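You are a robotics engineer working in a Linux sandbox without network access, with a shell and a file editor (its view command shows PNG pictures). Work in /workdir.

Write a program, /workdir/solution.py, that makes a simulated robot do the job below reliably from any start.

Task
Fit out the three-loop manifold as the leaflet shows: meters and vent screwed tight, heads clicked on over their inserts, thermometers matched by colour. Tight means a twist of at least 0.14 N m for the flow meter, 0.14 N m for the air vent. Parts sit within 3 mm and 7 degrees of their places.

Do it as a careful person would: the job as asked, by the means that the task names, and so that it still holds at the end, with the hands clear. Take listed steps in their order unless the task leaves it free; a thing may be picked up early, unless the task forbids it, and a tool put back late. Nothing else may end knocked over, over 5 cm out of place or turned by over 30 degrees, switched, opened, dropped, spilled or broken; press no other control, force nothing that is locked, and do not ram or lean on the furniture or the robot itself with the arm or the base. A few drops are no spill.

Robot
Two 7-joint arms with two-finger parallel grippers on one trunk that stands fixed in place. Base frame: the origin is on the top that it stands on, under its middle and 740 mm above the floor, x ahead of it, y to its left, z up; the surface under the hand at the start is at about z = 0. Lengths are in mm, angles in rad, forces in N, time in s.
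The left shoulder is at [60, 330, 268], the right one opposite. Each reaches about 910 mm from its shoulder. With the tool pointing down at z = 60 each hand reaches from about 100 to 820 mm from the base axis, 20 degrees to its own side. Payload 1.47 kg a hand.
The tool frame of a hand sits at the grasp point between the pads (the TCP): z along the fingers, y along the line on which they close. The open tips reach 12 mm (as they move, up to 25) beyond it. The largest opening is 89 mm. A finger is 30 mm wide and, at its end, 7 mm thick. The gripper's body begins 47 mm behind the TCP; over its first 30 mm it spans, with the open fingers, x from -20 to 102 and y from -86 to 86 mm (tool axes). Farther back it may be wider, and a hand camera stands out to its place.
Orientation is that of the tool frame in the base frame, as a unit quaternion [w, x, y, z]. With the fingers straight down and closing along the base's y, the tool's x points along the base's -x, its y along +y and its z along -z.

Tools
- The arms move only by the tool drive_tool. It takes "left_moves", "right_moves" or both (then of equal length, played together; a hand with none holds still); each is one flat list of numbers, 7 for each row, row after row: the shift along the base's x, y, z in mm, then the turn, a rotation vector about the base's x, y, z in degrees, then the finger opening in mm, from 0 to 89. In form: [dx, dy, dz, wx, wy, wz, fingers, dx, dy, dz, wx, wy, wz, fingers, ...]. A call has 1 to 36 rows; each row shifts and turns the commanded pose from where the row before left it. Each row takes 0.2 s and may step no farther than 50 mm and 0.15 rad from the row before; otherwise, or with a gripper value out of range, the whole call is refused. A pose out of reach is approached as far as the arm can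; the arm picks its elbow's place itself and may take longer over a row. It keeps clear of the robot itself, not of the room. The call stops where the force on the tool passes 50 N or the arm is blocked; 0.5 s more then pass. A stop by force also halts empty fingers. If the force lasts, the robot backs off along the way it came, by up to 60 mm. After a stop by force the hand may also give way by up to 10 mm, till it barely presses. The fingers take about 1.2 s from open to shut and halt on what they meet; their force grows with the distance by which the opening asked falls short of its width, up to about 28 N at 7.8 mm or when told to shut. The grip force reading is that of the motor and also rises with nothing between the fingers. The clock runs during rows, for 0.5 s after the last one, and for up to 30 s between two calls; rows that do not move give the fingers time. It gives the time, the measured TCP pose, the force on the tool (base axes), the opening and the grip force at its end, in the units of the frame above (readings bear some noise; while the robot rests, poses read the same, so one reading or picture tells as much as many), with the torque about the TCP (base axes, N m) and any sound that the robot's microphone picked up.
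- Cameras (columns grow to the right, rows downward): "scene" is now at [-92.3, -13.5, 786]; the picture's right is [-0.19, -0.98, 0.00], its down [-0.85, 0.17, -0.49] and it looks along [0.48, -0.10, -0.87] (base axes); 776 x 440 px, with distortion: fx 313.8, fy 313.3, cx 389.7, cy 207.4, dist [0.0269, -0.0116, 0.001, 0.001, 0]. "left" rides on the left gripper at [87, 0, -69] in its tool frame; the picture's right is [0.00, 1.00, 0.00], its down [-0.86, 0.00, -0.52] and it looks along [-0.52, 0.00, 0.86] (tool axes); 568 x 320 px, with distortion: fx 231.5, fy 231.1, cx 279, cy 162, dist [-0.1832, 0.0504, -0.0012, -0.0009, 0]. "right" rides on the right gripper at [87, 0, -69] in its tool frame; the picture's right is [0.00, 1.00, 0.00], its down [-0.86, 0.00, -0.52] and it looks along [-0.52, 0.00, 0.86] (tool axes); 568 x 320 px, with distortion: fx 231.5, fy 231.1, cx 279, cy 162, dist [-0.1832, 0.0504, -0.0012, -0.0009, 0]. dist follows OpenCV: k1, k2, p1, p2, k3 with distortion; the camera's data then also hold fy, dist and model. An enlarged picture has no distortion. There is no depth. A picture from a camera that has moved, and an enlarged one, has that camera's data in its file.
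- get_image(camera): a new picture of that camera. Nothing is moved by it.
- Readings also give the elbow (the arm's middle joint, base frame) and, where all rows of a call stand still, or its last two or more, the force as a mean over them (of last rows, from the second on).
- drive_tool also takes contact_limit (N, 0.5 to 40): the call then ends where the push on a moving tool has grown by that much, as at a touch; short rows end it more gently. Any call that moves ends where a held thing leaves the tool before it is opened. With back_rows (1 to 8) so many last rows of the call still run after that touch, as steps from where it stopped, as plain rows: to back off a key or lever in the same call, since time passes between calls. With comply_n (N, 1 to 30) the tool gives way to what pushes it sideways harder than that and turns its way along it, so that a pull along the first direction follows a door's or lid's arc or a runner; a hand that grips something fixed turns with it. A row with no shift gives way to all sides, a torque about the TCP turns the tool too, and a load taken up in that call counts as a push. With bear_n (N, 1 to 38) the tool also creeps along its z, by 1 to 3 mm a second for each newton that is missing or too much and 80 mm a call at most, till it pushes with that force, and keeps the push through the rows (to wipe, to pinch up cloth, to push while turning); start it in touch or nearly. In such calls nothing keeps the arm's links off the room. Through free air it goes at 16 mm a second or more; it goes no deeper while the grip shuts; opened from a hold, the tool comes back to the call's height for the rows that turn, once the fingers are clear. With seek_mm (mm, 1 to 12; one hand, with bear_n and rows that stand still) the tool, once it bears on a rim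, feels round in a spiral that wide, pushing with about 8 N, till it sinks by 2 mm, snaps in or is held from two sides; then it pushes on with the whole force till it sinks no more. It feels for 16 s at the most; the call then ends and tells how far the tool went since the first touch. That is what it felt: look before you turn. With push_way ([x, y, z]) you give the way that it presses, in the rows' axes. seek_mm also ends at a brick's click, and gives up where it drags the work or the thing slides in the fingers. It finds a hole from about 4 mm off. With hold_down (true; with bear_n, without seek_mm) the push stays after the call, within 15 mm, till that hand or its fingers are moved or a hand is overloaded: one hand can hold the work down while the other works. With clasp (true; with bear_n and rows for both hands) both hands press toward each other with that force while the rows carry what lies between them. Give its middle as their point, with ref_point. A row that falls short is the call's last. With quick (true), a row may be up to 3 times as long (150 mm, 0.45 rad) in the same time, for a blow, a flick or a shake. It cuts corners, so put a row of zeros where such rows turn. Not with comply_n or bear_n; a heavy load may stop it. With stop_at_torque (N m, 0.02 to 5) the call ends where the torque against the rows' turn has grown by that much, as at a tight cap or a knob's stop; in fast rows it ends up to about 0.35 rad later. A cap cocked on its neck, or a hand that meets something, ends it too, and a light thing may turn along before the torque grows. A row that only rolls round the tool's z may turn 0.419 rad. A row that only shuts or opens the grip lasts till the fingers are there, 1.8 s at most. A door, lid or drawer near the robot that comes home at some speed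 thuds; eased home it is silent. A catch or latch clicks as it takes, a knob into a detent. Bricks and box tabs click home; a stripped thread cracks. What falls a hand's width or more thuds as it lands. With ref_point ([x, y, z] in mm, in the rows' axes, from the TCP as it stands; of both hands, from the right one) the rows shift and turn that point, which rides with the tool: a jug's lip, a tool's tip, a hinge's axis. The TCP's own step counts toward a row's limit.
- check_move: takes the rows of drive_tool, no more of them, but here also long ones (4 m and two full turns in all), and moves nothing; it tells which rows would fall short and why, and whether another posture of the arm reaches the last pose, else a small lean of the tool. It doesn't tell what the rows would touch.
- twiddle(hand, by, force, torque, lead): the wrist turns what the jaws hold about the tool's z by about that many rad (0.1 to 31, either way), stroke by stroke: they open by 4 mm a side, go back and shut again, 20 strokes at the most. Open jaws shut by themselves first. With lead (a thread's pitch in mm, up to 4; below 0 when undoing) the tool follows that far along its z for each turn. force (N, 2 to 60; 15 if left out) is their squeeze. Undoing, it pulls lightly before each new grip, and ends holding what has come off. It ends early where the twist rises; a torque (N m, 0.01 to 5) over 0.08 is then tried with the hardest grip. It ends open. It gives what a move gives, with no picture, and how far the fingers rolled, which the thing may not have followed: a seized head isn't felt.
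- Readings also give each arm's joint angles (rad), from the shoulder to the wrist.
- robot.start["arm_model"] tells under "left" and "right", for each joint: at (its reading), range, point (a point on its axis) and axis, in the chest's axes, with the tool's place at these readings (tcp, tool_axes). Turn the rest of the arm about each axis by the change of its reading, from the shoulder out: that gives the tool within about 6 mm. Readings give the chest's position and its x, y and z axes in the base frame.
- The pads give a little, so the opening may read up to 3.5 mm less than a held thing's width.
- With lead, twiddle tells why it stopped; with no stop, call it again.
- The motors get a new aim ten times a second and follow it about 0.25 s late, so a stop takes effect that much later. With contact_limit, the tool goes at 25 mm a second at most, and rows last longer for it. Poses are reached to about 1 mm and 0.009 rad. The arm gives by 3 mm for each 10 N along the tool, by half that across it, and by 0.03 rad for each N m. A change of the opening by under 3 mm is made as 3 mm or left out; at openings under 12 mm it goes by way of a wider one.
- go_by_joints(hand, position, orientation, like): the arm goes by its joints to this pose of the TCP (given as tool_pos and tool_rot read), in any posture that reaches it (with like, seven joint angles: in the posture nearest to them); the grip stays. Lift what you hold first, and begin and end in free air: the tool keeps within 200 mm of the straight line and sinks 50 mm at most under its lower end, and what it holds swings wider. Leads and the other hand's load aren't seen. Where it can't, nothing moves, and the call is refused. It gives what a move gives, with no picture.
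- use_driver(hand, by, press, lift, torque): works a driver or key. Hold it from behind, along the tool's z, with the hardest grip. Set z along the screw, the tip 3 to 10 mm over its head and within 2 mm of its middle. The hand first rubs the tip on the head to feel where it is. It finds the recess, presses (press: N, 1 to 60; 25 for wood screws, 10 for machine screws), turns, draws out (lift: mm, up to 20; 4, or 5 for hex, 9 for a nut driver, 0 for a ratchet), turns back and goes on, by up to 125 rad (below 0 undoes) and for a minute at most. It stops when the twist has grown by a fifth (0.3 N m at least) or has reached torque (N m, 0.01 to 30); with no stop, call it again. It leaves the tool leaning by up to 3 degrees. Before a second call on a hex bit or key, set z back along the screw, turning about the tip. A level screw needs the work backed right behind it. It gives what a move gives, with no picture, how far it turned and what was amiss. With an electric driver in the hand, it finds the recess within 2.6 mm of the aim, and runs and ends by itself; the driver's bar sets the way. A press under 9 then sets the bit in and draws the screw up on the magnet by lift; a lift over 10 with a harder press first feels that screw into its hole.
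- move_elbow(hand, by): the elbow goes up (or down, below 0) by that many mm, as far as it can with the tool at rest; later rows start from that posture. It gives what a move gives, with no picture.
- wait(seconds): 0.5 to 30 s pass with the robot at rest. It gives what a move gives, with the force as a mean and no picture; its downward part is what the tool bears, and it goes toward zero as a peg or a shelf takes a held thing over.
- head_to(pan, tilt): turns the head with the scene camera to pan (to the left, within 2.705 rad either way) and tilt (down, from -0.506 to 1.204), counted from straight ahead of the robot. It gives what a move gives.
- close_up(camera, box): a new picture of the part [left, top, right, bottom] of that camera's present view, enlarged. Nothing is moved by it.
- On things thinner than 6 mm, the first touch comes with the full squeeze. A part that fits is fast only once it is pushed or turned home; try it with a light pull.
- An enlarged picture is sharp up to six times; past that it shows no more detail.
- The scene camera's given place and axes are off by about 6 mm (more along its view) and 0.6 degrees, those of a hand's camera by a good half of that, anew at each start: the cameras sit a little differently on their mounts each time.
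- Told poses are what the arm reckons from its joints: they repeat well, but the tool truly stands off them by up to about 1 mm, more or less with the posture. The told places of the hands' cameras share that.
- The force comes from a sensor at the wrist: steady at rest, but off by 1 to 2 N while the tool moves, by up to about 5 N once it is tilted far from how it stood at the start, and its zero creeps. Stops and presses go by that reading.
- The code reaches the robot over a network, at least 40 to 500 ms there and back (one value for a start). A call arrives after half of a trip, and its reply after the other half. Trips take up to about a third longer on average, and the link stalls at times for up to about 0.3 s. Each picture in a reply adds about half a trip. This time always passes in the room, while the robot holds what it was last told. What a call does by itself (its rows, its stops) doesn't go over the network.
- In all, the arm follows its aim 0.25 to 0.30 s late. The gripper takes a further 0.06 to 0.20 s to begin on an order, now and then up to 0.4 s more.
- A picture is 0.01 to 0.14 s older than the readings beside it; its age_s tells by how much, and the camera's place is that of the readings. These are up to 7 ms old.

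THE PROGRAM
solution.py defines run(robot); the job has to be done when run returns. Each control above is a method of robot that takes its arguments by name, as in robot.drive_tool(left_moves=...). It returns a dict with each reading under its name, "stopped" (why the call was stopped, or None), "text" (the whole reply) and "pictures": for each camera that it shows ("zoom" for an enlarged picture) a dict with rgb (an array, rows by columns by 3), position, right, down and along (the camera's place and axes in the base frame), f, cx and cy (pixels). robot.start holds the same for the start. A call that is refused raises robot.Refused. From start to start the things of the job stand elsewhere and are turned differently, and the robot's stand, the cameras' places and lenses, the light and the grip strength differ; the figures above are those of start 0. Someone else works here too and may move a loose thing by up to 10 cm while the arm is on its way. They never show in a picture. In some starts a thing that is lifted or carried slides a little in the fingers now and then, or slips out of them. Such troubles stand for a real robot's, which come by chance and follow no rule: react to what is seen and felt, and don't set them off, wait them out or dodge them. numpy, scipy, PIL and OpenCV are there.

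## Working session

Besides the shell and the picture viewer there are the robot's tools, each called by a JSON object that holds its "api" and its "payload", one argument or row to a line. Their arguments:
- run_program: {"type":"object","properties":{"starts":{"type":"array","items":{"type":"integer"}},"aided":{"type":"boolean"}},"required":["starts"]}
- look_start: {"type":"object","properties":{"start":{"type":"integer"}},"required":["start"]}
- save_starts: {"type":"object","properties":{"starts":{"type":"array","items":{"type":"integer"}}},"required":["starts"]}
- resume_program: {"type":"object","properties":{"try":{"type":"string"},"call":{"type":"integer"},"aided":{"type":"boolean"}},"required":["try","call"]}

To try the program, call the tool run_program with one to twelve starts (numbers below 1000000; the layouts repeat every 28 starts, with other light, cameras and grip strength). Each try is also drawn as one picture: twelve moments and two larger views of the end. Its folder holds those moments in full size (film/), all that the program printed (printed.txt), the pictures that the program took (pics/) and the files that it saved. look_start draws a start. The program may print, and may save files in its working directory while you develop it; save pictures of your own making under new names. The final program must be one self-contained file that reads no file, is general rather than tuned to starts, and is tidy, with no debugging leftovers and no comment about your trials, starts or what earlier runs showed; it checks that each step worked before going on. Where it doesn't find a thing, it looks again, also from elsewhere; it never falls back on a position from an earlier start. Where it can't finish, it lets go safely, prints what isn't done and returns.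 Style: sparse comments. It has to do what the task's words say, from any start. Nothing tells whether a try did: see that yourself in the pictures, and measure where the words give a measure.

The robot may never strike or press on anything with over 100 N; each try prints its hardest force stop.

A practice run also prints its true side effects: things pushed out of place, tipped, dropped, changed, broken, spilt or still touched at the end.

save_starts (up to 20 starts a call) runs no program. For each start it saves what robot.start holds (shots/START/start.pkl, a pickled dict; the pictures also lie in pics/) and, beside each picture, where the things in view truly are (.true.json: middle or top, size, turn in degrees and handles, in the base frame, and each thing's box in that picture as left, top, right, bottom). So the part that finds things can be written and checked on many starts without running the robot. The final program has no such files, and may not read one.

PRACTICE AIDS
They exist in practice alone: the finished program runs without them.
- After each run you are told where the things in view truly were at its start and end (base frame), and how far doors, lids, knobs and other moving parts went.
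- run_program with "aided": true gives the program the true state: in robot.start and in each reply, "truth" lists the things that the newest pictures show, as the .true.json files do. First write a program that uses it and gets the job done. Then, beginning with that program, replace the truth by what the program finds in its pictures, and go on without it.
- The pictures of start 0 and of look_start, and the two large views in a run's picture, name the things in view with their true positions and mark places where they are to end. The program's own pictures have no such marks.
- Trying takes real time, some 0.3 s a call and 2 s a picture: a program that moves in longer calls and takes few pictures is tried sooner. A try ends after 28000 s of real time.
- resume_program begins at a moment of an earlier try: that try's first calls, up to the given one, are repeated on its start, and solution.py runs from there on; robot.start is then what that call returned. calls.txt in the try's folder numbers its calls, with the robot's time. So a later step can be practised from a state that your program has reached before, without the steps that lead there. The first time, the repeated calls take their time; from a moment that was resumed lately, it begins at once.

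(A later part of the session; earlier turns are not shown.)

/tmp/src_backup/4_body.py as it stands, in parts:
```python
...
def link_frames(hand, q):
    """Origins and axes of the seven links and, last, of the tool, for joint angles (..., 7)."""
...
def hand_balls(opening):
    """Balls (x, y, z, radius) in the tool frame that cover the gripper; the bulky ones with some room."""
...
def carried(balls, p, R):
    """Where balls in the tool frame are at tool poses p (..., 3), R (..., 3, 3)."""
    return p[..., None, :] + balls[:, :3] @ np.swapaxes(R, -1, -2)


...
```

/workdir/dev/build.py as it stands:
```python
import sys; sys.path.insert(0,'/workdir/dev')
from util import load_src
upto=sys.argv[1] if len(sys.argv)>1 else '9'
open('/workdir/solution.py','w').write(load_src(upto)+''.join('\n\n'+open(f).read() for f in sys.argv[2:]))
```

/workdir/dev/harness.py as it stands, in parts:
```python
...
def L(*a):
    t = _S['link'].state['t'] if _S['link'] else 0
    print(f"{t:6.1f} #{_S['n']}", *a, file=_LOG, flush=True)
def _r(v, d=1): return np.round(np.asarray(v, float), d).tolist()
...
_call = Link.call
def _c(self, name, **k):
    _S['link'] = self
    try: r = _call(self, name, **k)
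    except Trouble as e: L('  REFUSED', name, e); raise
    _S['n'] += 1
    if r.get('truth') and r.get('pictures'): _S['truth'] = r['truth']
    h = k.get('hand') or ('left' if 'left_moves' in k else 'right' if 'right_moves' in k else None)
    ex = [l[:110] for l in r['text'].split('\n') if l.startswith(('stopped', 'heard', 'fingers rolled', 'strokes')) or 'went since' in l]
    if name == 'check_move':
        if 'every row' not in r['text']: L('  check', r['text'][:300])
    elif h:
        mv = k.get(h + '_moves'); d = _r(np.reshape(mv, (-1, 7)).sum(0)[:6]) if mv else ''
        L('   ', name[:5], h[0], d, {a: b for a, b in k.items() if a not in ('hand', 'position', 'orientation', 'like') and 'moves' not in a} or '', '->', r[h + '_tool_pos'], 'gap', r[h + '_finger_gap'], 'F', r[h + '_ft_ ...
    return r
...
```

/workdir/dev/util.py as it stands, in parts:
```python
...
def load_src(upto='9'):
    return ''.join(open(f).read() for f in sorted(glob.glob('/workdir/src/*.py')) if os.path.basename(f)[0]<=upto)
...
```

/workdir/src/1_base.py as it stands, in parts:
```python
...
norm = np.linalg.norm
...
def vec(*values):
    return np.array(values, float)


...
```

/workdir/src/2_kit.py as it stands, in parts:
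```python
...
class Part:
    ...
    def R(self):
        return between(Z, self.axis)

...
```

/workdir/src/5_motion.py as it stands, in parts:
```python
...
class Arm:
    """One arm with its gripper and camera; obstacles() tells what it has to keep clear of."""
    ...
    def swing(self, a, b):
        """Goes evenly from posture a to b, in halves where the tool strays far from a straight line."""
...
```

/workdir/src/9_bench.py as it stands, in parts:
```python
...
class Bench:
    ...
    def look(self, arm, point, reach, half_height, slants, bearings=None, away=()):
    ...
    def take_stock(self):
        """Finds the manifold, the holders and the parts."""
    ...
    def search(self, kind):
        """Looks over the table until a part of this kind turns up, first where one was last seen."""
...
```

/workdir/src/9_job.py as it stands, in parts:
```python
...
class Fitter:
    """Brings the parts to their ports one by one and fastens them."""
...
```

View /workdir/runs/020_start22/film.png

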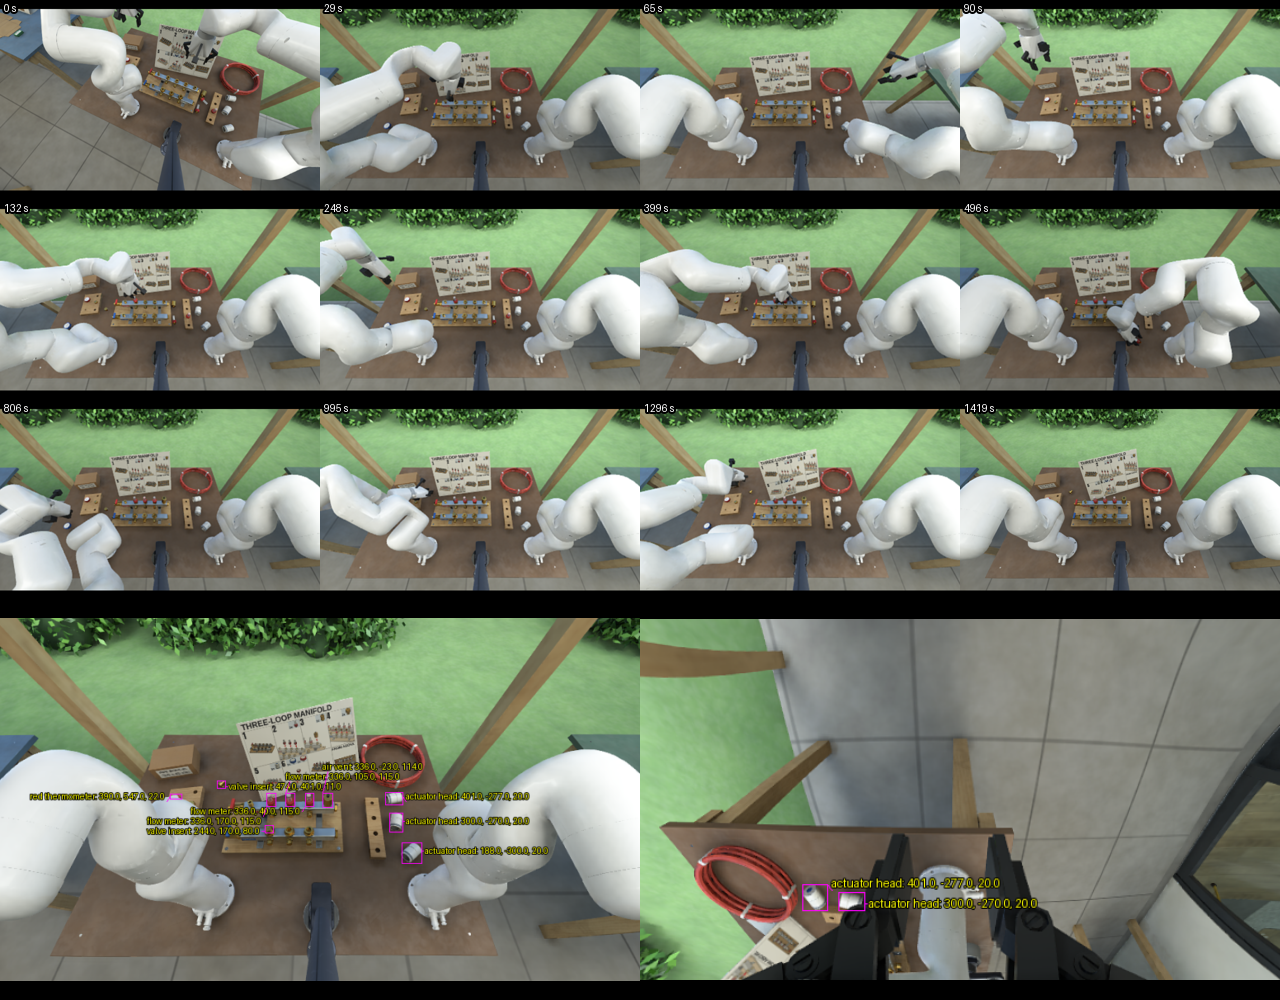

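```bash
cd /workdir && awk '/#344 HOLD/{c++} c>=1' runs/020_start22/log.txt | cut -c1-230 | grep -v "drive \|FIND\|HOLDER\|LAST\|valve insert \[4" | sed -n 1,75p; grep -B7 -A3 "REFUSED" runs/020_start5/log.txt | cut -c1-250 | head -40
```

```text
1000.1 #344 HOLD valve insert sup [0.6, 0.56, 0.56, 0.59, 0.44, 0.56, 0.59] n 73 dfoot [0.5, -0.3, -0.6] dang 0.4 before err [0.3, -0.1, 0.3] Ttilt 90 after err [0.8, -0.4, -0.4] Ttilt 90 tilt 90.5 hold_344_31
1000.1 #344   REFUSED go_by_joints go_by_joints was refused: it found no way there; nothing moved
1000.1 #344 !! set_in go_by_joints was refused: it found no way there; nothing moved
1000.1 #344 !! fetch go_by_joints was refused: it found no way there; nothing moved
1000.1 #344 RECOVER 
1000.1 #344 PUT_DOWN 
1000.1 #345 HOLD valve insert sup [0.6, 0.42, 0.57, 0.6, 0.56, 0.56, 0.6] n 73 dfoot [-0.0, 0.0, -0.2] dang 0.2 before err [0.8, -0.4, -0.4] Ttilt 90 after err [0.8, -0.4, -0.7] Ttilt 90 tilt 90.7 hold_345_32
1002.4 #346     go_by l   -> [462.9, 407.8, 124.5] gap 22.4 F [0.5, 0.4, -1.2] 
1010.3 #349 RELEASE None
1015.6 #351 FETCH valve insert 3
1018.5 #352     go_by l   -> [442.7, 379.7, 366.4] gap 31.5 F [0.1, 0.7, -0.6] 
1019.9 #353     go_by l   -> [443.5, 380.2, 206.6] gap 31.5 F [0.0, 0.5, -0.7] 
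1024.0 #356     go_by l   -> [382.8, 398.9, 378.3] gap 88.5 F [0.1, 0.5, -0.5] 
1025.7 #357     go_by l   -> [500.1, 424.0, 198.1] gap 88.5 F [0.2, 0.4, -0.6] 
1030.1 #359     go_by l   -> [462.3, 407.1, 113.9] gap 88.5 F [0.3, 0.5, -0.3] 
1044.3 #366 SET_IN [244.4, 105.0, 77.5]
1044.3 #367 HOLD valve insert sup [0.55, 0.43, 0.55, 0.58, 0.55, 0.55, 0.57] n 85 dfoot [0.6, -0.4, -0.4] dang 0.0 before err [-0.3, 0.0, 0.6] Ttilt 90 after err [0.3, -0.3, 0.2] Ttilt 90 tilt 90.2 hold_367_35
1044.3 #367   REFUSED go_by_joints go_by_joints was refused: it found no way there; nothing moved
1044.3 #367 !! set_in go_by_joints was refused: it found no way there; nothing moved
1044.3 #367 !! fetch go_by_joints was refused: it found no way there; nothing moved
1044.3 #367 RECOVER 
1044.3 #367 PUT_DOWN 
1044.3 #368 HOLD valve insert sup [0.55, 0.56, 0.55, 0.58, 0.55, 0.55, 0.58] n 85 dfoot [-0.1, -0.0, -0.3] dang 0.1 before err [0.3, -0.3, 0.2] Ttilt 90 after err [0.3, -0.4, -0.1] Ttilt 90 tilt 90.1 hold_368_36
1046.5 #369     go_by l   -> [462.9, 407.5, 124.7] gap 22.4 F [0.0, 0.7, -1.3] 
1053.5 #372 RELEASE None
1059.1 #374 FETCH valve insert 4
1062.0 #375     go_by l   -> [441.9, 379.8, 367.4] gap 31.5 F [-0.1, 0.3, -0.4] 
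1063.4 #376     go_by l   -> [441.7, 380.2, 207.0] gap 31.5 F [-0.1, 0.8, -0.1] 
1067.3 #379     go_by l   -> [497.1, 426.2, 358.7] gap 88.9 F [0.1, 0.6, -0.9] 
1068.7 #380     go_by l   -> [496.5, 426.0, 197.7] gap 88.9 F [-0.1, 0.7, -0.9] 
1072.0 #382     go_by l   -> [621.0, 303.5, 196.5] gap 88.9 F [6.4, 1.5, 8.9] ['stopped (left hand): the force on the tool passed its limit at 84 N (the readings are from after the stop); th']
1072.0 #382 !! take the left arm did not get there: stopped (left hand): the force on the tool passed its limit at 84 N (the readings are from after the stop); the commanded pose is now the measured one
1072.0 #382 !! fetch the left arm did not get there: stopped (left hand): the force on the tool passed its limit at 84 N (the readings are from after the stop); the commanded pose is now the measured one
1072.0 #382 RECOVER 
1072.0 #382 FETCH valve insert 5
1074.1 #383     go_by l   -> [436.0, 395.5, 367.9] gap 88.9 F [0.1, 0.7, -0.4] 
1075.5 #384     go_by l   -> [436.0, 395.6, 207.9] gap 88.9 F [0.3, 0.9, -0.5] 
1077.4 #386     go_by l   -> [505.9, 411.7, 198.5] gap 88.9 F [0.1, 0.7, -0.8] 
1079.7 #388     go_by l   -> [505.4, 412.1, 357.7] gap 88.9 F [-0.3, 1.1, -0.4] 
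1081.7 #389     go_by l   -> [579.5, 584.3, 240.1] gap 88.9 F [0.1, 0.5, -0.5] 
1083.6 #390     go_by l   -> [463.9, 405.9, 114.2] gap 88.9 F [-0.1, 0.8, 0.0] 
1098.1 #397 SET_IN [244.4, 105.0, 77.5]
1098.1 #398 HOLD valve insert sup [0.7, 0.7, 0.7, 0.7, 0.7, 0.7, 0.71] n 73 dfoot [-0.3, 0.0, -0.3] dang 0.1 before err [0.6, 0.2, 0.5] Ttilt 90 after err [0.4, 0.2, 0.2] Ttilt 90 tilt 90.1 hold_398_40
1098.1 #398   REFUSED go_by_joints go_by_joints was refused: it found no way there; nothing moved
1098.1 #398 !! set_in go_by_joints was refused: it found no way there; nothing moved
1098.1 #398 !! fetch go_by_joints was refused: it found no way there; nothing moved
1098.1 #398 RECOVER 
1098.1 #398 PUT_DOWN 
1098.1 #399 HOLD valve insert sup [0.72, 0.72, 0.72, 0.72, 0.67, 0.72, 0.72] n 71 dfoot [-0.1, -0.1, -0.2] dang 0.1 before err [0.4, 0.2, 0.2] Ttilt 90 after err [0.3, 0.2, 0.0] Ttilt 90 tilt 90.0 hold_399_41
1100.0 #400     go_by l   -> [466.4, 406.2, 125.5] gap 22.4 F [0.2, 0.6, -0.9] 
1107.0 #403 RELEASE None
1112.5 #405 FETCH valve insert 6
1115.5 #406     go_by l   -> [448.6, 373.2, 367.7] gap 31.5 F [0.3, 0.6, -0.4] 
1116.8 #407     go_by l   -> [448.8, 373.2, 208.0] gap 31.5 F [-0.2, 0.5, -0.2] 
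1120.8 #410     go_by l   -> [383.6, 395.9, 378.5] gap 88.9 F [-0.1, 0.4, -0.8] 
1123.1 #411     go_by l   -> [503.0, 419.5, 198.0] gap 88.9 F [0.0, 0.5, -0.5] 
1123.1 #412   REFUSED go_by_joints go_by_joints was refused: it found no way there; nothing moved
1123.1 #412 !! take go_by_joints was refused: it found no way there; nothing moved
1123.1 #412 !! fetch go_by_joints was refused: it found no way there; nothing moved
1123.1 #412 RECOVER 
1123.1 #412 FETCH valve insert 7
1126.3 #413     go_by l   -> [438.2, 392.2, 207.9] gap 88.9 F [0.1, 0.6, -0.4] 
1128.2 #415     go_by l   -> [509.5, 406.5, 198.8] gap 88.9 F [-0.2, 0.5, -0.6] 
1130.7 #417     go_by l   -> [465.0, 406.8, 244.1] gap 88.9 F [0.0, 0.7, -0.7] 
1132.5 #418     go_by l   -> [540.7, 565.6, 177.1] gap 88.9 F [0.0, 0.6, -0.6] 
1134.4 #419     go_by l   -> [464.5, 407.1, 113.5] gap 88.9 F [0.0, 1.0, 0.0] 
1148.5 #426 SET_IN [244.4, 105.0, 77.5]
1148.5 #427 HOLD valve insert sup [0.7, 0.7, 0.7, 0.69, 0.7, 0.71, 0.69] n 74 dfoot [-0.3, 0.2, -0.2] dang 0.1 before err [0.7, -0.4, 0.1] Ttilt 90 after err [0.4, -0.2, -0.1] Ttilt 90 tilt 90.3 hold_427_45
1148.5 #427   REFUSED go_by_joints go_by_joints was refused: it found no way there; nothing moved
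1148.5 #427 !! set_in go_by_joints was refused: it found no way there; nothing moved
1148.5 #427 !! fetch go_by_joints was refused: it found no way there; nothing moved
1148.5 #427 RECOVER 
1148.5 #427 PUT_DOWN 
1148.5 #428 HOLD valve insert sup [0.67, 0.61, 0.67, 0.66, 0.63, 0.67, 0.67] n 74 dfoot [-0.0, -0.0, -0.2] dang 0.0 before err [0.4, -0.2, -0.1] Ttilt 90 after err [0.4, -0.2, -0.4] Ttilt 90 tilt 90.3 hold_428_46
1150.5 #429     go_by l   -> [464.2, 405.9, 124.8] gap 22.4 F [-0.2, 0.7, -0.6] 
   2.3 #1     go_by l   -> [474.0, 535.3, 371.1] gap 88.8 F [-0.3, -0.2, 0.1] 
   5.5 #2     go_by l   -> [41.1, 729.6, 358.0] gap 88.8 F [-0.1, -0.3, 0.1] 
   8.5 #3     go_by r   -> [40.2, -730.3, 358.5] gap 88.8 F [0.1, -0.4, -0.1] 
  16.9 #6     go_by l   -> [552.1, 388.6, 364.3] gap 88.8 F [0.0, 0.2, -0.6] 
  16.9 #6   REFUSED go_by_joints go_by_joints was refused: it found no way there; nothing moved
  16.9 #6   REFUSED go_by_joints go_by_joints was refused: it found no way there; nothing moved
  20.0 #7     go_by l   -> [552.0, 388.0, 434.8] gap 88.8 F [-0.1, -0.2, -0.3] 
  23.0 #8     go_by l   -> [276.1, -232.9, 271.7] gap 88.8 F [1.0, -0.2, -0.8] 
  23.0 #9   REFUSED go_by_joints go_by_joints was refused: it found no way there; nothing moved
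  23.0 #9   REFUSED go_by_joints go_by_joints was refused: it found no way there; nothing moved
  28.2 #10     go_by l   -> [235.6, -245.1, 207.6] gap 88.8 F [0.0, 0.4, -0.4] 
  28.2 #11   REFUSED go_by_joints go_by_joints was refused: it found no way there; nothing moved
  28.2 #11   REFUSED go_by_joints go_by_joints was refused: it found no way there; nothing moved
  32.3 #12     go_by l   -> [212.9, -206.7, 200.7] gap 88.8 F [-0.3, 0.5, -0.2] 
  32.3 #13   REFUSED go_by_joints go_by_joints was refused: it found no way there; nothing moved
  36.1 #14     go_by l   -> [256.7, -211.5, 272.0] gap 88.8 F [-0.2, 0.3, -0.3] 
  38.2 #16     go_by l   -> [349.5, -16.2, 310.6] gap 88.8 F [0.2, -0.5, -0.2] 
  40.6 #18     go_by l   -> [271.7, 77.5, 378.4] gap 88.8 F [0.0, -0.3, 0.0] 
--
 168.1 #82 LAST flow meter [475.0, -424.0, 14.0] tilt 90 sc 0.75 n0 rest1 err [-1.9, -0.2, -0.0] Ttilt 90 shift [-0.5, -0.5, 0.0] last_82_5
 170.0 #83     drive r [0.2, -0.5, 0.3, 0.1, -0.0, 0.2]  -> [475.1, -423.7, 113.3] gap 41.9 F [0.4, 0.0, -0.1] 
 176.3 #84     drive r [0.1, -0.4, -80.1, 0.0, 0.0, 0.0] {'contact_limit': 4} -> [475.3, -424.0, 32.9] gap 41.9 F [0.2, 0.2, 0.2] 
 178.0 #85     drive r [0.0, 0.0, 0.0, 0.0, 0.0, 0.0]  -> [475.2, -424.0, 32.9] gap 27.5 F [0.1, 0.1, 0.5] 
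 182.2 #86     drive r [-0.0, 0.1, 80.4, 0.0, 0.0, 0.0] {'contact_limit': 15} -> [475.7, -424.4, 112.9] gap 27.5 F [0.1, 0.1, -0.4] 
 182.2 #86 SET_IN [285.3, -179.2, 94.5]
 182.2 #87 HOLD flow meter sup [0.7, 0.71, 0.71, 0.46, 0.7, 0.7, 0.46] n 140 dfoot [-0.5, 0.3, 0.2] dang 0.3 before err [-0.9, -0.4, -0.0] Ttilt 90 after err [-1.4, -0.1, 0.3] Ttilt 90 tilt 89.6 hold_87_6
 182.2 #87   REFUSED go_by_joints go_by_joints was refused: it found no way there; nothing moved
 182.2 #87 !! set_in go_by_joints was refused: it found no way there; nothing moved
 182.2 #87 !! fetch go_by_joints was refused: it found no way there; nothing moved
 182.2 #87 RECOVER 
--
 212.1 #103 LAST flow meter [475.0, -426.0, 14.0] tilt 89 sc 0.70 n0 rest1 err [-0.6, -0.6, -0.0] Ttilt 90 shift [0.1, -0.4, 0.0] last_103_9
 214.0 #104     drive r [0.2, -0.4, 0.1, 0.1, 0.0, -0.2]  -> [477.5, -425.3, 114.1] gap 41.9 F [0.2, 0.4, 0.2] 
 220.3 #105     drive r [0.2, -0.2, -79.3, 0.0, 0.0, 0.0] {'contact_limit': 4} -> [477.9, -425.3, 35.9] gap 41.9 F [0.0, 0.4, 0.4] 
 222.2 #106     drive r [0.0, 0.0, 0.0, 0.0, 0.0, 0.0]  -> [477.9, -425.5, 36.1] gap 27.5 F [0.0, 0.4, 0.4] 
 226.4 #107     drive r [-0.0, -0.4, 78.0, 0.0, 0.0, 0.0] {'contact_limit': 15} -> [477.5, -426.9, 114.6] gap 27.5 F [0.3, 0.5, -0.4] 
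 226.4 #107 SET_IN [285.3, -179.2, 94.5]
 226.4 #108 HOLD flow meter sup [0.65, 0.67, 0.66, 0.46, 0.7, 0.66, 0.44] n 151 dfoot [0.1, 0.1, -0.7] dang 1.2 before err [-1.1, -0.7, 0.4] Ttilt 90 after err [-1.0, -0.6, 0.3] Ttilt 90 tilt 88.9 hold_108_10
 226.4 #108   REFUSED go_by_joints go_by_joints was refused: it found no way there; nothing moved
 226.4 #108 !! set_in go_by_joints was refused: it found no way there; nothing moved
```

```bash
cd /workdir && python3 - <<'E'
def sub(f,a,b,n=1):
    s=open(f).read(); assert s.count(a)>=1,(f,a); open(f,'w').write(s.replace(a,b,n))
f='dev/harness.py'
sub(f,"""    try: r = _call(self, name, **k)
    except Trouble as e: L('  REFUSED', name, e); raise
""","""    q0 = k.get('like') and self.state[k['hand'] + '_joint angles']; t0 = self.state['t']
    try: r = _call(self, name, **k)
    except Trouble as e: L('  REFUSED', k.get('hand'), str(e)[-45:], 'from', q0 and _r(q0, 3), 'to', q0 and _r(k['like'], 3)); raise
    if q0:
        q1 = r[k['hand'] + '_joint angles']; odd = np.abs(np.subtract(q1, k['like'])).max() > 0.15
        L('    go_by', 'ODD' * int(odd), k['hand'][0], r[k['hand'] + '_tool_pos'], 'from', _r(q0, 3), 'to', _r(k['like'], 3), _r(q1, 2) if odd else '', f"dt {r['t'] - t0:.1f} dq {np.abs(np.subtract(q1, q0)).max():.1f}", r['stopped'] or '')
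""")
sub(f,"    elif h:\n","    elif h and not q0:\n")
E
cat > /tmp/exp.py <<'E'
_sw = Arm.swing
def _swing(self, a, b, depth=0):
    try: _sw(self, a, b)
    except Trouble as e:
        if 'refused' not in str(e) or np.abs(b - a).max() < 0.12: raise
        L('HALVE'); a = self.joints; m = (a + b) / 2
        self.swing(a, m); self.swing(m, b)
Arm.swing = _swing
def _fo2(self):
    self.bench.take_stock()
    b = self.bench
    for k in range(10):
        arm = b.arms[k // 5]
        try: b.look(arm, vec(b.dice.uniform(300, 470), arm.side * b.dice.uniform(330, 520), 15), 290, 85, (22, 35))
        except Trouble as e: L('!!', e)
Fitter.fit_out = _fo2
E
python3 dev/build.py 9 dev/harness.py /tmp/exp.py
```

```text
(no output)
```

{"api": "run_program", "payload": {
  "starts": [5,22],
  "aided": true
}}

```text
start 5: the program ran to its end; ended at 165 s after 113 calls; force stops 0; side effects: none; picture: runs/021_start5/film.png
truly, at the start (base frame, mm): valve insert middle [173.0, 73.0, 15.0], turned 113.0 degrees; valve insert middle [265.0, 62.0, 15.0], turned -110.0 degrees; valve insert middle [324.0, 31.0, 15.0], turned 74.0 degrees; blue thermometer middle [102.0, 31.0, 18.0], turned -9.0 degrees; red thermometer middle [238.0, 231.0, 18.0], turned -20.0 degrees; actuator head middle [297.0, -755.0, 20.0], turned 68.0 degrees; flow meter middle [71.0, -507.0, 14.0], turned 173.0 degrees; actuator head middle [213.0, -730.0, 20.0], turned 142.0 degrees; flow meter middle [197.0, -441.0, 14.0], turned -96.0 degrees; actuator head middle [111.0, -652.0, 20.0], turned -3.0 degrees; flow meter middle [270.0, -628.0, 14.0], turned -86.0 degrees; air vent middle [316.0, -689.0, 16.0], turned 38.0 degrees; manifold leaflet middle [498.0,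 -109.0, 133.0], turned -81.0 degrees; staple carton middle [520.0, 250.0, 35.0], turned -78.0 degrees; meter holder middle [270.0, -491.0, 12.0], turned -97.0 degrees; valve holder middle [240.0, 150.0, 12.0], turned -90.0 degrees
truly, at the end (base frame, mm): valve insert middle [173.0, 73.0, 15.0], turned 113.0 degrees; valve insert middle [265.0, 62.0, 15.0], turned -110.0 degrees; valve insert middle [324.0, 31.0, 15.0], turned 74.0 degrees; blue thermometer middle [102.0, 31.0, 18.0], turned -9.0 degrees; red thermometer middle [238.0, 231.0, 18.0], turned -20.0 degrees; actuator head middle [297.0, -755.0, 20.0], turned 68.0 degrees; flow meter middle [71.0, -507.0, 14.0], turned 173.0 degrees; actuator head middle [213.0, -730.0, 20.0], turned 142.0 degrees; flow meter middle [197.0, -441.0, 14.0], turned -96.0 degrees; actuator head middle [111.0, -652.0, 20.0], turned -3.0 degrees; flow meter middle [270.0, -628.0, 14.0], turned -86.0 degrees; air vent middle [316.0, -689.0, 16.0], turned 38.0 degrees
Not done: flow meter, flow meter, flow meter, air vent, valve insert, valve insert, valve insert, actuator head, actuator head, actuator head, red thermometer, blue thermometer
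sim 165 real 123 cpu 16

start 22: the program ran to its end; ended at 105 s after 72 calls; force stops 0; side effects: none; picture: runs/021_start22/film.png
truly, at the start (base frame, mm): valve insert middle [368.0, 478.0, 27.0], turned -83.0 degrees; valve insert middle [316.0, 395.0, 15.0], turned 151.0 degrees; red thermometer middle [390.0, 547.0, 22.0], turned -83.0 degrees; actuator head middle [401.0, -277.0, 20.0], turned -78.0 degrees; flow meter middle [234.0, -94.0, 14.0], turned 93.0 degrees; actuator head middle [300.0, -270.0, 20.0], turned -18.0 degrees; flow meter middle [254.0, -190.0, 45.0], turned -91.0 degrees; actuator head middle [188.0, -300.0, 20.0], turned -52.0 degrees; flow meter middle [309.0, -116.0, 14.0], turned -27.0 degrees; air vent middle [360.0, -100.0, 16.0], turned 172.0 degrees; manifold leaflet middle [564.0, 134.0, 133.0], turned -81.0 degrees; valve holder middle [364.0, 514.0, 12.0], turned -83.0 degrees; staple carton middle [570.0, 600.0, 35.0], turned -78.0 degrees; meter holder middle [286.0, -190.0, 12.0], turned -91.0 degrees
truly, at the end (base frame, mm): valve insert middle [368.0, 478.0, 27.0], turned -83.0 degrees; valve insert middle [316.0, 395.0, 15.0], turned 151.0 degrees; red thermometer middle [390.0, 547.0, 22.0], turned -83.0 degrees; actuator head middle [401.0, -277.0, 20.0], turned -78.0 degrees; flow meter middle [234.0, -94.0, 14.0], turned 93.0 degrees; actuator head middle [300.0, -270.0, 20.0], turned -18.0 degrees; flow meter middle [254.0, -190.0, 45.0], turned -91.0 degrees; actuator head middle [188.0, -300.0, 20.0], turned -52.0 degrees; flow meter middle [309.0, -116.0, 14.0], turned -27.0 degrees; air vent middle [360.0, -100.0, 16.0], turned 172.0 degrees
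Not done: flow meter, flow meter, flow meter, air vent, valve insert, valve insert, valve insert, actuator head, actuator head, actuator head, red thermometer, blue thermometer
sim 105 real 92 cpu 12
```

```bash
cd /workdir && grep -A6 -B1 "REFUSED" runs/021_start5/log.txt | cut -c1-220 | head -50; echo; grep -c go_by runs/021*/log.txt; grep "ODD" runs/021*/log.txt | cut -c1-260; grep -A5 REFUSED runs/021_start22/log.txt | cut -c1-220 | head -20
```

```text
  16.3 #5     go_by  l [553.5, 388.4, 364.7] from [-1.41, -0.264, -0.18, 1.939, -0.047, 1.463, -0.007] to [-0.193, 0.121, 0.098, 1.495, -0.044, 1.579, -1.048]  dt 6.4 dq 1.2 
  16.3 #6   REFUSED left refused: it found no way there; nothing moved from [-0.211, 0.127, 0.122, 1.485, -0.052, 1.585, -1.045] to [1.025, 0.507, 0.376, 1.05, -0.041, 1.694, -2.089]
  16.3 #6 HALVE
  18.7 #6     go_by  l [501.7, 19.8, 354.4] from [-0.211, 0.127, 0.122, 1.485, -0.052, 1.585, -1.045] to [0.407, 0.317, 0.249, 1.268, -0.046, 1.64, -1.567]  dt 2.4 dq 0.6 
  18.7 #7   REFUSED left refused: it found no way there; nothing moved from [0.403, 0.321, 0.258, 1.262, -0.049, 1.644, -1.564] to [1.025, 0.507, 0.376, 1.05, -0.041, 1.694, -2.089]
  18.7 #7 HALVE
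  21.3 #7     go_by  l [378.6, -129.1, 349.2] from [0.403, 0.321, 0.258, 1.262, -0.049, 1.644, -1.564] to [0.714, 0.414, 0.317, 1.156, -0.045, 1.669, -1.826]  dt 2.6 dq 0.3 
  21.3 #8   REFUSED left refused: it found no way there; nothing moved from [0.703, 0.414, 0.332, 1.155, -0.052, 1.67, -1.822] to [1.025, 0.507, 0.376, 1.05, -0.041, 1.694, -2.089]
  21.3 #8 HALVE
  23.2 #8     go_by  l [297.2, -185.3, 346.5] from [0.703, 0.414, 0.332, 1.155, -0.052, 1.67, -1.822] to [0.864, 0.46, 0.354, 1.103, -0.046, 1.682, -1.955]  dt 1.9 dq 0.2 
  23.2 #9   REFUSED left refused: it found no way there; nothing moved from [0.874, 0.457, 0.332, 1.1, -0.035, 1.686, -1.965] to [1.025, 0.507, 0.376, 1.05, -0.041, 1.694, -2.089]
  23.2 #9 HALVE
  25.8 #9     go_by  l [253.7, -208.4, 344.6] from [0.874, 0.457, 0.332, 1.1, -0.035, 1.686, -1.965] to [0.949, 0.482, 0.354, 1.075, -0.038, 1.69, -2.027]  dt 2.6 dq 0.1 
  25.8 #10   REFUSED left refused: it found no way there; nothing moved from [0.929, 0.487, 0.382, 1.073, -0.049, 1.691, -2.023] to [1.025, 0.507, 0.376, 1.05, -0.041, 1.694, -2.089]
  25.8 #10 HALVE
  27.4 #10     go_by  l [230.4, -218.6, 343.2] from [0.929, 0.487, 0.382, 1.073, -0.049, 1.691, -2.023] to [0.977, 0.497, 0.379, 1.062, -0.045, 1.693, -2.056]  dt 1.6 dq 0.0 
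  27.4 #11   REFUSED left refused: it found no way there; nothing moved from [0.958, 0.497, 0.407, 1.065, -0.056, 1.689, -2.049] to [1.025, 0.507, 0.376, 1.05, -0.041, 1.694, -2.089]
  27.4 #11   REFUSED left refused: it found no way there; nothing moved from [0.958, 0.497, 0.407, 1.065, -0.056, 1.689, -2.049] to [0.933, 0.471, 0.455, 1.324, -0.063, 1.47, -2.089]
  27.4 #11 HALVE
  29.6 #11     go_by  l [219.5, -225.6, 308.1] from [0.958, 0.497, 0.407, 1.065, -0.056, 1.689, -2.049] to [0.945, 0.484, 0.431, 1.194, -0.06, 1.58, -2.069]  dt 2.2 dq 0.1 
  29.6 #12   REFUSED left refused: it found no way there; nothing moved from [0.955, 0.485, 0.419, 1.19, -0.058, 1.583, -2.07] to [0.933, 0.471, 0.455, 1.324, -0.063, 1.47, -2.089]
  29.6 #12 HALVE
  29.6 #12   REFUSED left refused: it found no way there; nothing moved from [0.955, 0.485, 0.419, 1.19, -0.058, 1.583, -2.07] to [0.944, 0.478, 0.437, 1.257, -0.061, 1.527, -2.079]
  32.1 #12     go_by  l [276.8, -233.6, 271.6] from [0.955, 0.485, 0.419, 1.19, -0.058, 1.583, -2.07] to [0.87, 0.67, 0.236, 1.048, 0.358, 1.641, -1.953]  dt 2.5 dq 0.4 
  32.1 #14   REFUSED left refused: it found no way there; nothing moved from [0.846, 0.675, 0.281, 1.044, 0.33, 1.637, -1.936] to [1.193, 0.373, 0.053, 1.647, 0.113, 1.015, -0.866]
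  32.1 #14 HALVE
  32.1 #14   REFUSED left refused: it found no way there; nothing moved from [0.846, 0.675, 0.281, 1.044, 0.33, 1.637, -1.936] to [1.019, 0.524, 0.167, 1.346, 0.221, 1.326, -1.401]
  32.1 #14 HALVE
  35.0 #14     go_by  l [264.0, -242.6, 248.7] from [0.846, 0.675, 0.281, 1.044, 0.33, 1.637, -1.936] to [0.933, 0.599, 0.224, 1.195, 0.276, 1.481, -1.669]  dt 2.9 dq 0.3 
  35.0 #15   REFUSED left refused: it found no way there; nothing moved from [0.93, 0.602, 0.223, 1.192, 0.278, 1.485, -1.67] to [1.019, 0.524, 0.167, 1.346, 0.221, 1.326, -1.401]
  35.0 #15 HALVE
  36.7 #15     go_by  l [258.2, -245.5, 239.6] from [0.93, 0.602, 0.223, 1.192, 0.278, 1.485, -1.67] to [0.975, 0.563, 0.195, 1.269, 0.25, 1.405, -1.536]  dt 1.7 dq 0.1 
  36.7 #16   REFUSED left refused: it found no way there; nothing moved from [0.974, 0.564, 0.197, 1.265, 0.246, 1.408, -1.538] to [1.019, 0.524, 0.167, 1.346, 0.221, 1.326, -1.401]
  36.7 #16 HALVE
  36.7 #16   REFUSED left refused: it found no way there; nothing moved from [0.974, 0.564, 0.197, 1.265, 0.246, 1.408, -1.538] to [0.997, 0.544, 0.182, 1.305, 0.234, 1.367, -1.47]
  36.7 #16   REFUSED left refused: it found no way there; nothing moved from [0.974, 0.564, 0.197, 1.265, 0.246, 1.408, -1.538] to [1.193, 0.373, 0.053, 1.647, 0.113, 1.015, -0.866]
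  36.7 #16 HALVE
  36.7 #16   REFUSED left refused: it found no way there; nothing moved from [0.974, 0.564, 0.197, 1.265, 0.246, 1.408, -1.538] to [1.083, 0.468, 0.125, 1.456, 0.179, 1.211, -1.202]
  36.7 #16 HALVE
  36.7 #16   REFUSED left refused: it found no way there; nothing moved from [0.974, 0.564, 0.197, 1.265, 0.246, 1.408, -1.538] to [1.029, 0.516, 0.161, 1.361, 0.213, 1.31, -1.37]
  36.7 #16 HALVE
  36.7 #16   REFUSED left refused: it found no way there; nothing moved from [0.974, 0.564, 0.197, 1.265, 0.246, 1.408, -1.538] to [1.001, 0.54, 0.179, 1.313, 0.229, 1.359, -1.454]
  41.9 #16     go_by  l [237.7, -245.3, 207.4] from [0.974, 0.564, 0.197, 1.265, 0.246, 1.408, -1.538] to [1.228, 0.35, 0.03, 1.69, 0.056, 0.953, -0.391]  dt 5.2 dq 1.2 
  41.9 #18   REFUSED left refused: it found no way there; nothing moved from [1.19, 0.351, 0.073, 1.689, 0.042, 0.953, -0.379] to [1.35, 0.174, 0.09, 2.031, -0.709, 0.733, 1.443]
  41.9 #18 HALVE
  41.9 #18   REFUSED left refused: it found no way there; nothing moved from [1.19, 0.351, 0.073, 1.689, 0.042, 0.953, -0.379] to [1.27, 0.263, 0.081, 1.86, -0.333, 0.843, 0.532]
  41.9 #18 HALVE
  45.2 #18     go_by  l [234.8, -234.1, 202.1] from [1.19, 0.351, 0.073, 1.689, 0.042, 0.953, -0.379] to [1.23, 0.307, 0.077, 1.774, -0.146, 0.898, 0.077]  dt 3.3 dq 0.5 
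  45.2 #19   REFUSED left refused: it found no way there; nothing moved from [1.239, 0.304, 0.065, 1.777, -0.138, 0.899, 0.073] to [1.27, 0.263, 0.081, 1.86, -0.333, 0.843, 0.532]
  45.2 #19 HALVE

runs/021_start22/log.txt:41
runs/021_start5/log.txt:53
runs/021_start5/log.txt:  72.5 #32     go_by ODD l [465.3, 21.2, 306.3] from [0.56, -0.262, -0.138, 2.171, 0.023, 1.196, 2.138] to [0.893, 0.094, -0.162, 1.718, -0.184, 1.328, 1.579] [0.71, 0.09, 0.03, 1.72, -0.2, 1.33, 1.59] dt 3.4 dq 0.5 
```

```bash
cd /workdir && cat > /tmp/an.py <<'E'
import sys,re; sys.path.insert(0,'/workdir/dev')
from util import *
exec(load_src('9'))
rest=vec(-1.41,-0.264,-0.18,1.939,-0.047,1.463,-0.007)
def seg(P,a,b):
    t=np.clip((P-a)@(b-a)/((b-a)@(b-a)),0,1); return norm(P-a-t[:,None]*(b-a),axis=1)
fr=link_frames('right',rest); print([f[0].round() for f in fr])
rows=[]
for l in open('runs/021_start5/log.txt'):
    m=re.search(r'to (\[.*?\])',l)
    if m and ('REFUSED left' in l or 'go_by  l' in l):
        q=np.array(eval(m.group(1))); f=link_frames('left',q); p,R=f[7]
        if p[1]>-150: continue
        cam=p+R@vec(95,0,-83); pts=np.array([cam,p,p-R[:,2]*100,f[6][0],f[5][0]])
        d=np.minimum(seg(pts,fr[1][0],fr[3][0]),seg(pts,fr[3][0],fr[5][0]))
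        B=hand_balls(88); c=carried(B,p,R); dd=seg(c,fr[1][0],fr[3][0])-B[:,3]
        print('NO ' if 'REFUSED' in l else 'ok ',p.round(),'cam,tcp,body,fl,wr',d.round(),'balls',dd.min().round(),B[dd.argmin()].round())
E
python3 /tmp/an.py
```

```text
[array([  60., -330.,  268.]), array([  60., -330.,  268.]), array([  48., -255.,  551.]), array([  46., -305.,  564.]), array([  40., -654.,  604.]), array([  40., -654.,  604.]), array([  39., -730.,  507.]), array([  39., -730.,  357.])]
NO  [ 205. -228.  342.] cam,tcp,body,fl,wr [136. 177. 188. 194. 230.] balls 111.0 [ 95.   0. -83.  25.]
NO  [ 205. -228.  342.] cam,tcp,body,fl,wr [136. 177. 188. 194. 230.] balls 111.0 [ 95.   0. -83.  25.]
NO  [ 205. -228.  342.] cam,tcp,body,fl,wr [136. 177. 188. 194. 230.] balls 111.0 [ 95.   0. -83.  25.]
ok  [ 296. -186.  346.] cam,tcp,body,fl,wr [204. 276. 286. 292. 314.] balls 179.0 [ 95.   0. -83.  25.]
NO  [ 205. -228.  342.] cam,tcp,body,fl,wr [136. 177. 188. 194. 230.] balls 111.0 [ 95.   0. -83.  25.]
ok  [ 253. -208.  344.] cam,tcp,body,fl,wr [168. 228. 239. 244. 273.] balls 143.0 [ 95.   0. -83.  25.]
NO  [ 205. -228.  342.] cam,tcp,body,fl,wr [136. 177. 188. 194. 230.] balls 111.0 [ 95.   0. -83.  25.]
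ok  [ 230. -218.  343.] cam,tcp,body,fl,wr [152. 203. 214. 220. 252.] balls 127.0 [ 95.   0. -83.  25.]
NO  [ 205. -228.  342.] cam,tcp,body,fl,wr [136. 177. 188. 194. 230.] balls 111.0 [ 95.   0. -83.  25.]
NO  [ 205. -228.  272.] cam,tcp,body,fl,wr [139. 177. 187. 193. 229.] balls 114.0 [ 95.   0. -83.  25.]
ok  [ 219. -225.  308.] cam,tcp,body,fl,wr [144. 190. 201. 207. 240.] balls 119.0 [ 95.   0. -83.  25.]
NO  [ 205. -228.  272.] cam,tcp,body,fl,wr [139. 177. 187. 193. 229.] balls 114.0 [ 95.   0. -83.  25.]
NO  [ 213. -227.  290.] cam,tcp,body,fl,wr [141. 184. 194. 200. 234.] balls 116.0 [ 95.   0. -83.  25.]
ok  [ 276. -233.  271.] cam,tcp,body,fl,wr [201. 237. 288. 314. 358.] balls 176.0 [ 95.   0. -83.  25.]
NO  [ 234. -245.  207.] cam,tcp,body,fl,wr [139. 203. 207. 214. 245.] balls 114.0 [ 95.   0. -83.  25.]
NO  [ 253. -247.  231.] cam,tcp,body,fl,wr [149. 213. 239. 255. 284.] balls 124.0 [ 95.   0. -83.  25.]
ok  [ 263. -244.  250.] cam,tcp,body,fl,wr [168. 221. 261. 282. 317.] balls 143.0 [ 95.   0. -83.  25.]
NO  [ 253. -247.  231.] cam,tcp,body,fl,wr [149. 213. 239. 255. 284.] balls 124.0 [ 95.   0. -83.  25.]
ok  [ 258. -246.  239.] cam,tcp,body,fl,wr [158. 217. 250. 268. 300.] balls 133.0 [ 95.   0. -83.  25.]
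NO  [ 253. -247.  231.] cam,tcp,body,fl,wr [149. 213. 239. 255. 284.] balls 124.0 [ 95.   0. -83.  25.]
NO  [ 255. -247.  236.] cam,tcp,body,fl,wr [153. 214. 245. 261. 291.] balls 128.0 [ 95.   0. -83.  25.]
NO  [ 234. -245.  207.] cam,tcp,body,fl,wr [139. 203. 207. 214. 245.] balls 114.0 [ 95.   0. -83.  25.]
NO  [ 246. -248.  221.] cam,tcp,body,fl,wr [143. 209. 226. 238. 265.] balls 118.0 [ 95.   0. -83.  25.]
NO  [ 252. -248.  229.] cam,tcp,body,fl,wr [148. 212. 237. 252. 280.] balls 123.0 [ 95.   0. -83.  25.]
NO  [ 255. -247.  235.] cam,tcp,body,fl,wr [153. 215. 244. 260. 290.] balls 128.0 [ 95.   0. -83.  25.]
ok  [ 237. -245.  207.] cam,tcp,body,fl,wr [175. 206. 204. 208. 242.] balls 122.0 [  6.  82. -67.  11.]
NO  [ 203. -220.  201.] cam,tcp,body,fl,wr [200. 193. 165. 161. 237.] balls 80.0 [ -6.  82. -67.  11.]
NO  [ 229. -227.  200.] cam,tcp,body,fl,wr [199. 210. 184. 178. 229.] balls 98.0 [  6.  82. -67.  11.]
ok  [ 235. -235.  202.] cam,tcp,body,fl,wr [190. 210. 195. 193. 233.] balls 107.0 [  6.  82. -67.  11.]
NO  [ 229. -227.  200.] cam,tcp,body,fl,wr [199. 210. 184. 178. 229.] balls 98.0 [  6.  82. -67.  11.]
NO  [ 233. -230.  201.] cam,tcp,body,fl,wr [195. 210. 190. 186. 231.] balls 102.0 [  6.  82. -67.  11.]
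ok  [ 234. -232.  201.] cam,tcp,body,fl,wr [193. 211. 193. 190. 232.] balls 105.0 [  6.  82. -67.  11.]
NO  [ 233. -230.  201.] cam,tcp,body,fl,wr [195. 210. 190. 186. 231.] balls 102.0 [  6.  82. -67.  11.]
NO  [ 203. -220.  201.] cam,tcp,body,fl,wr [200. 193. 165. 161. 237.] balls 80.0 [ -6.  82. -67.  11.]
NO  [ 224. -223.  200.] cam,tcp,body,fl,wr [202. 207. 179. 171. 230.] balls 94.0 [ -6.  82. -67.  11.]
NO  [ 230. -227.  200.] cam,tcp,body,fl,wr [199. 210. 186. 180. 230.] balls 98.0 [  6.  82. -67.  11.]
NO  [ 232. -229.  201.] cam,tcp,body,fl,wr [196. 211. 190. 185. 231.] balls 102.0 [  6.  82. -67.  11.]
NO  [ 233. -231.  201.] cam,tcp,body,fl,wr [195. 211. 191. 187. 232.] balls 103.0 [  6.  82. -67.  11.]
ok  [ 214. -207.  201.] cam,tcp,body,fl,wr [200. 208. 204. 210. 300.] balls 109.0 [  6.  82. -67.  11.]
ok  [ 258. -211.  272.] cam,tcp,body,fl,wr [306. 231. 216. 210. 214.] balls 155.0 [ -42.    0. -100.   25.]
```

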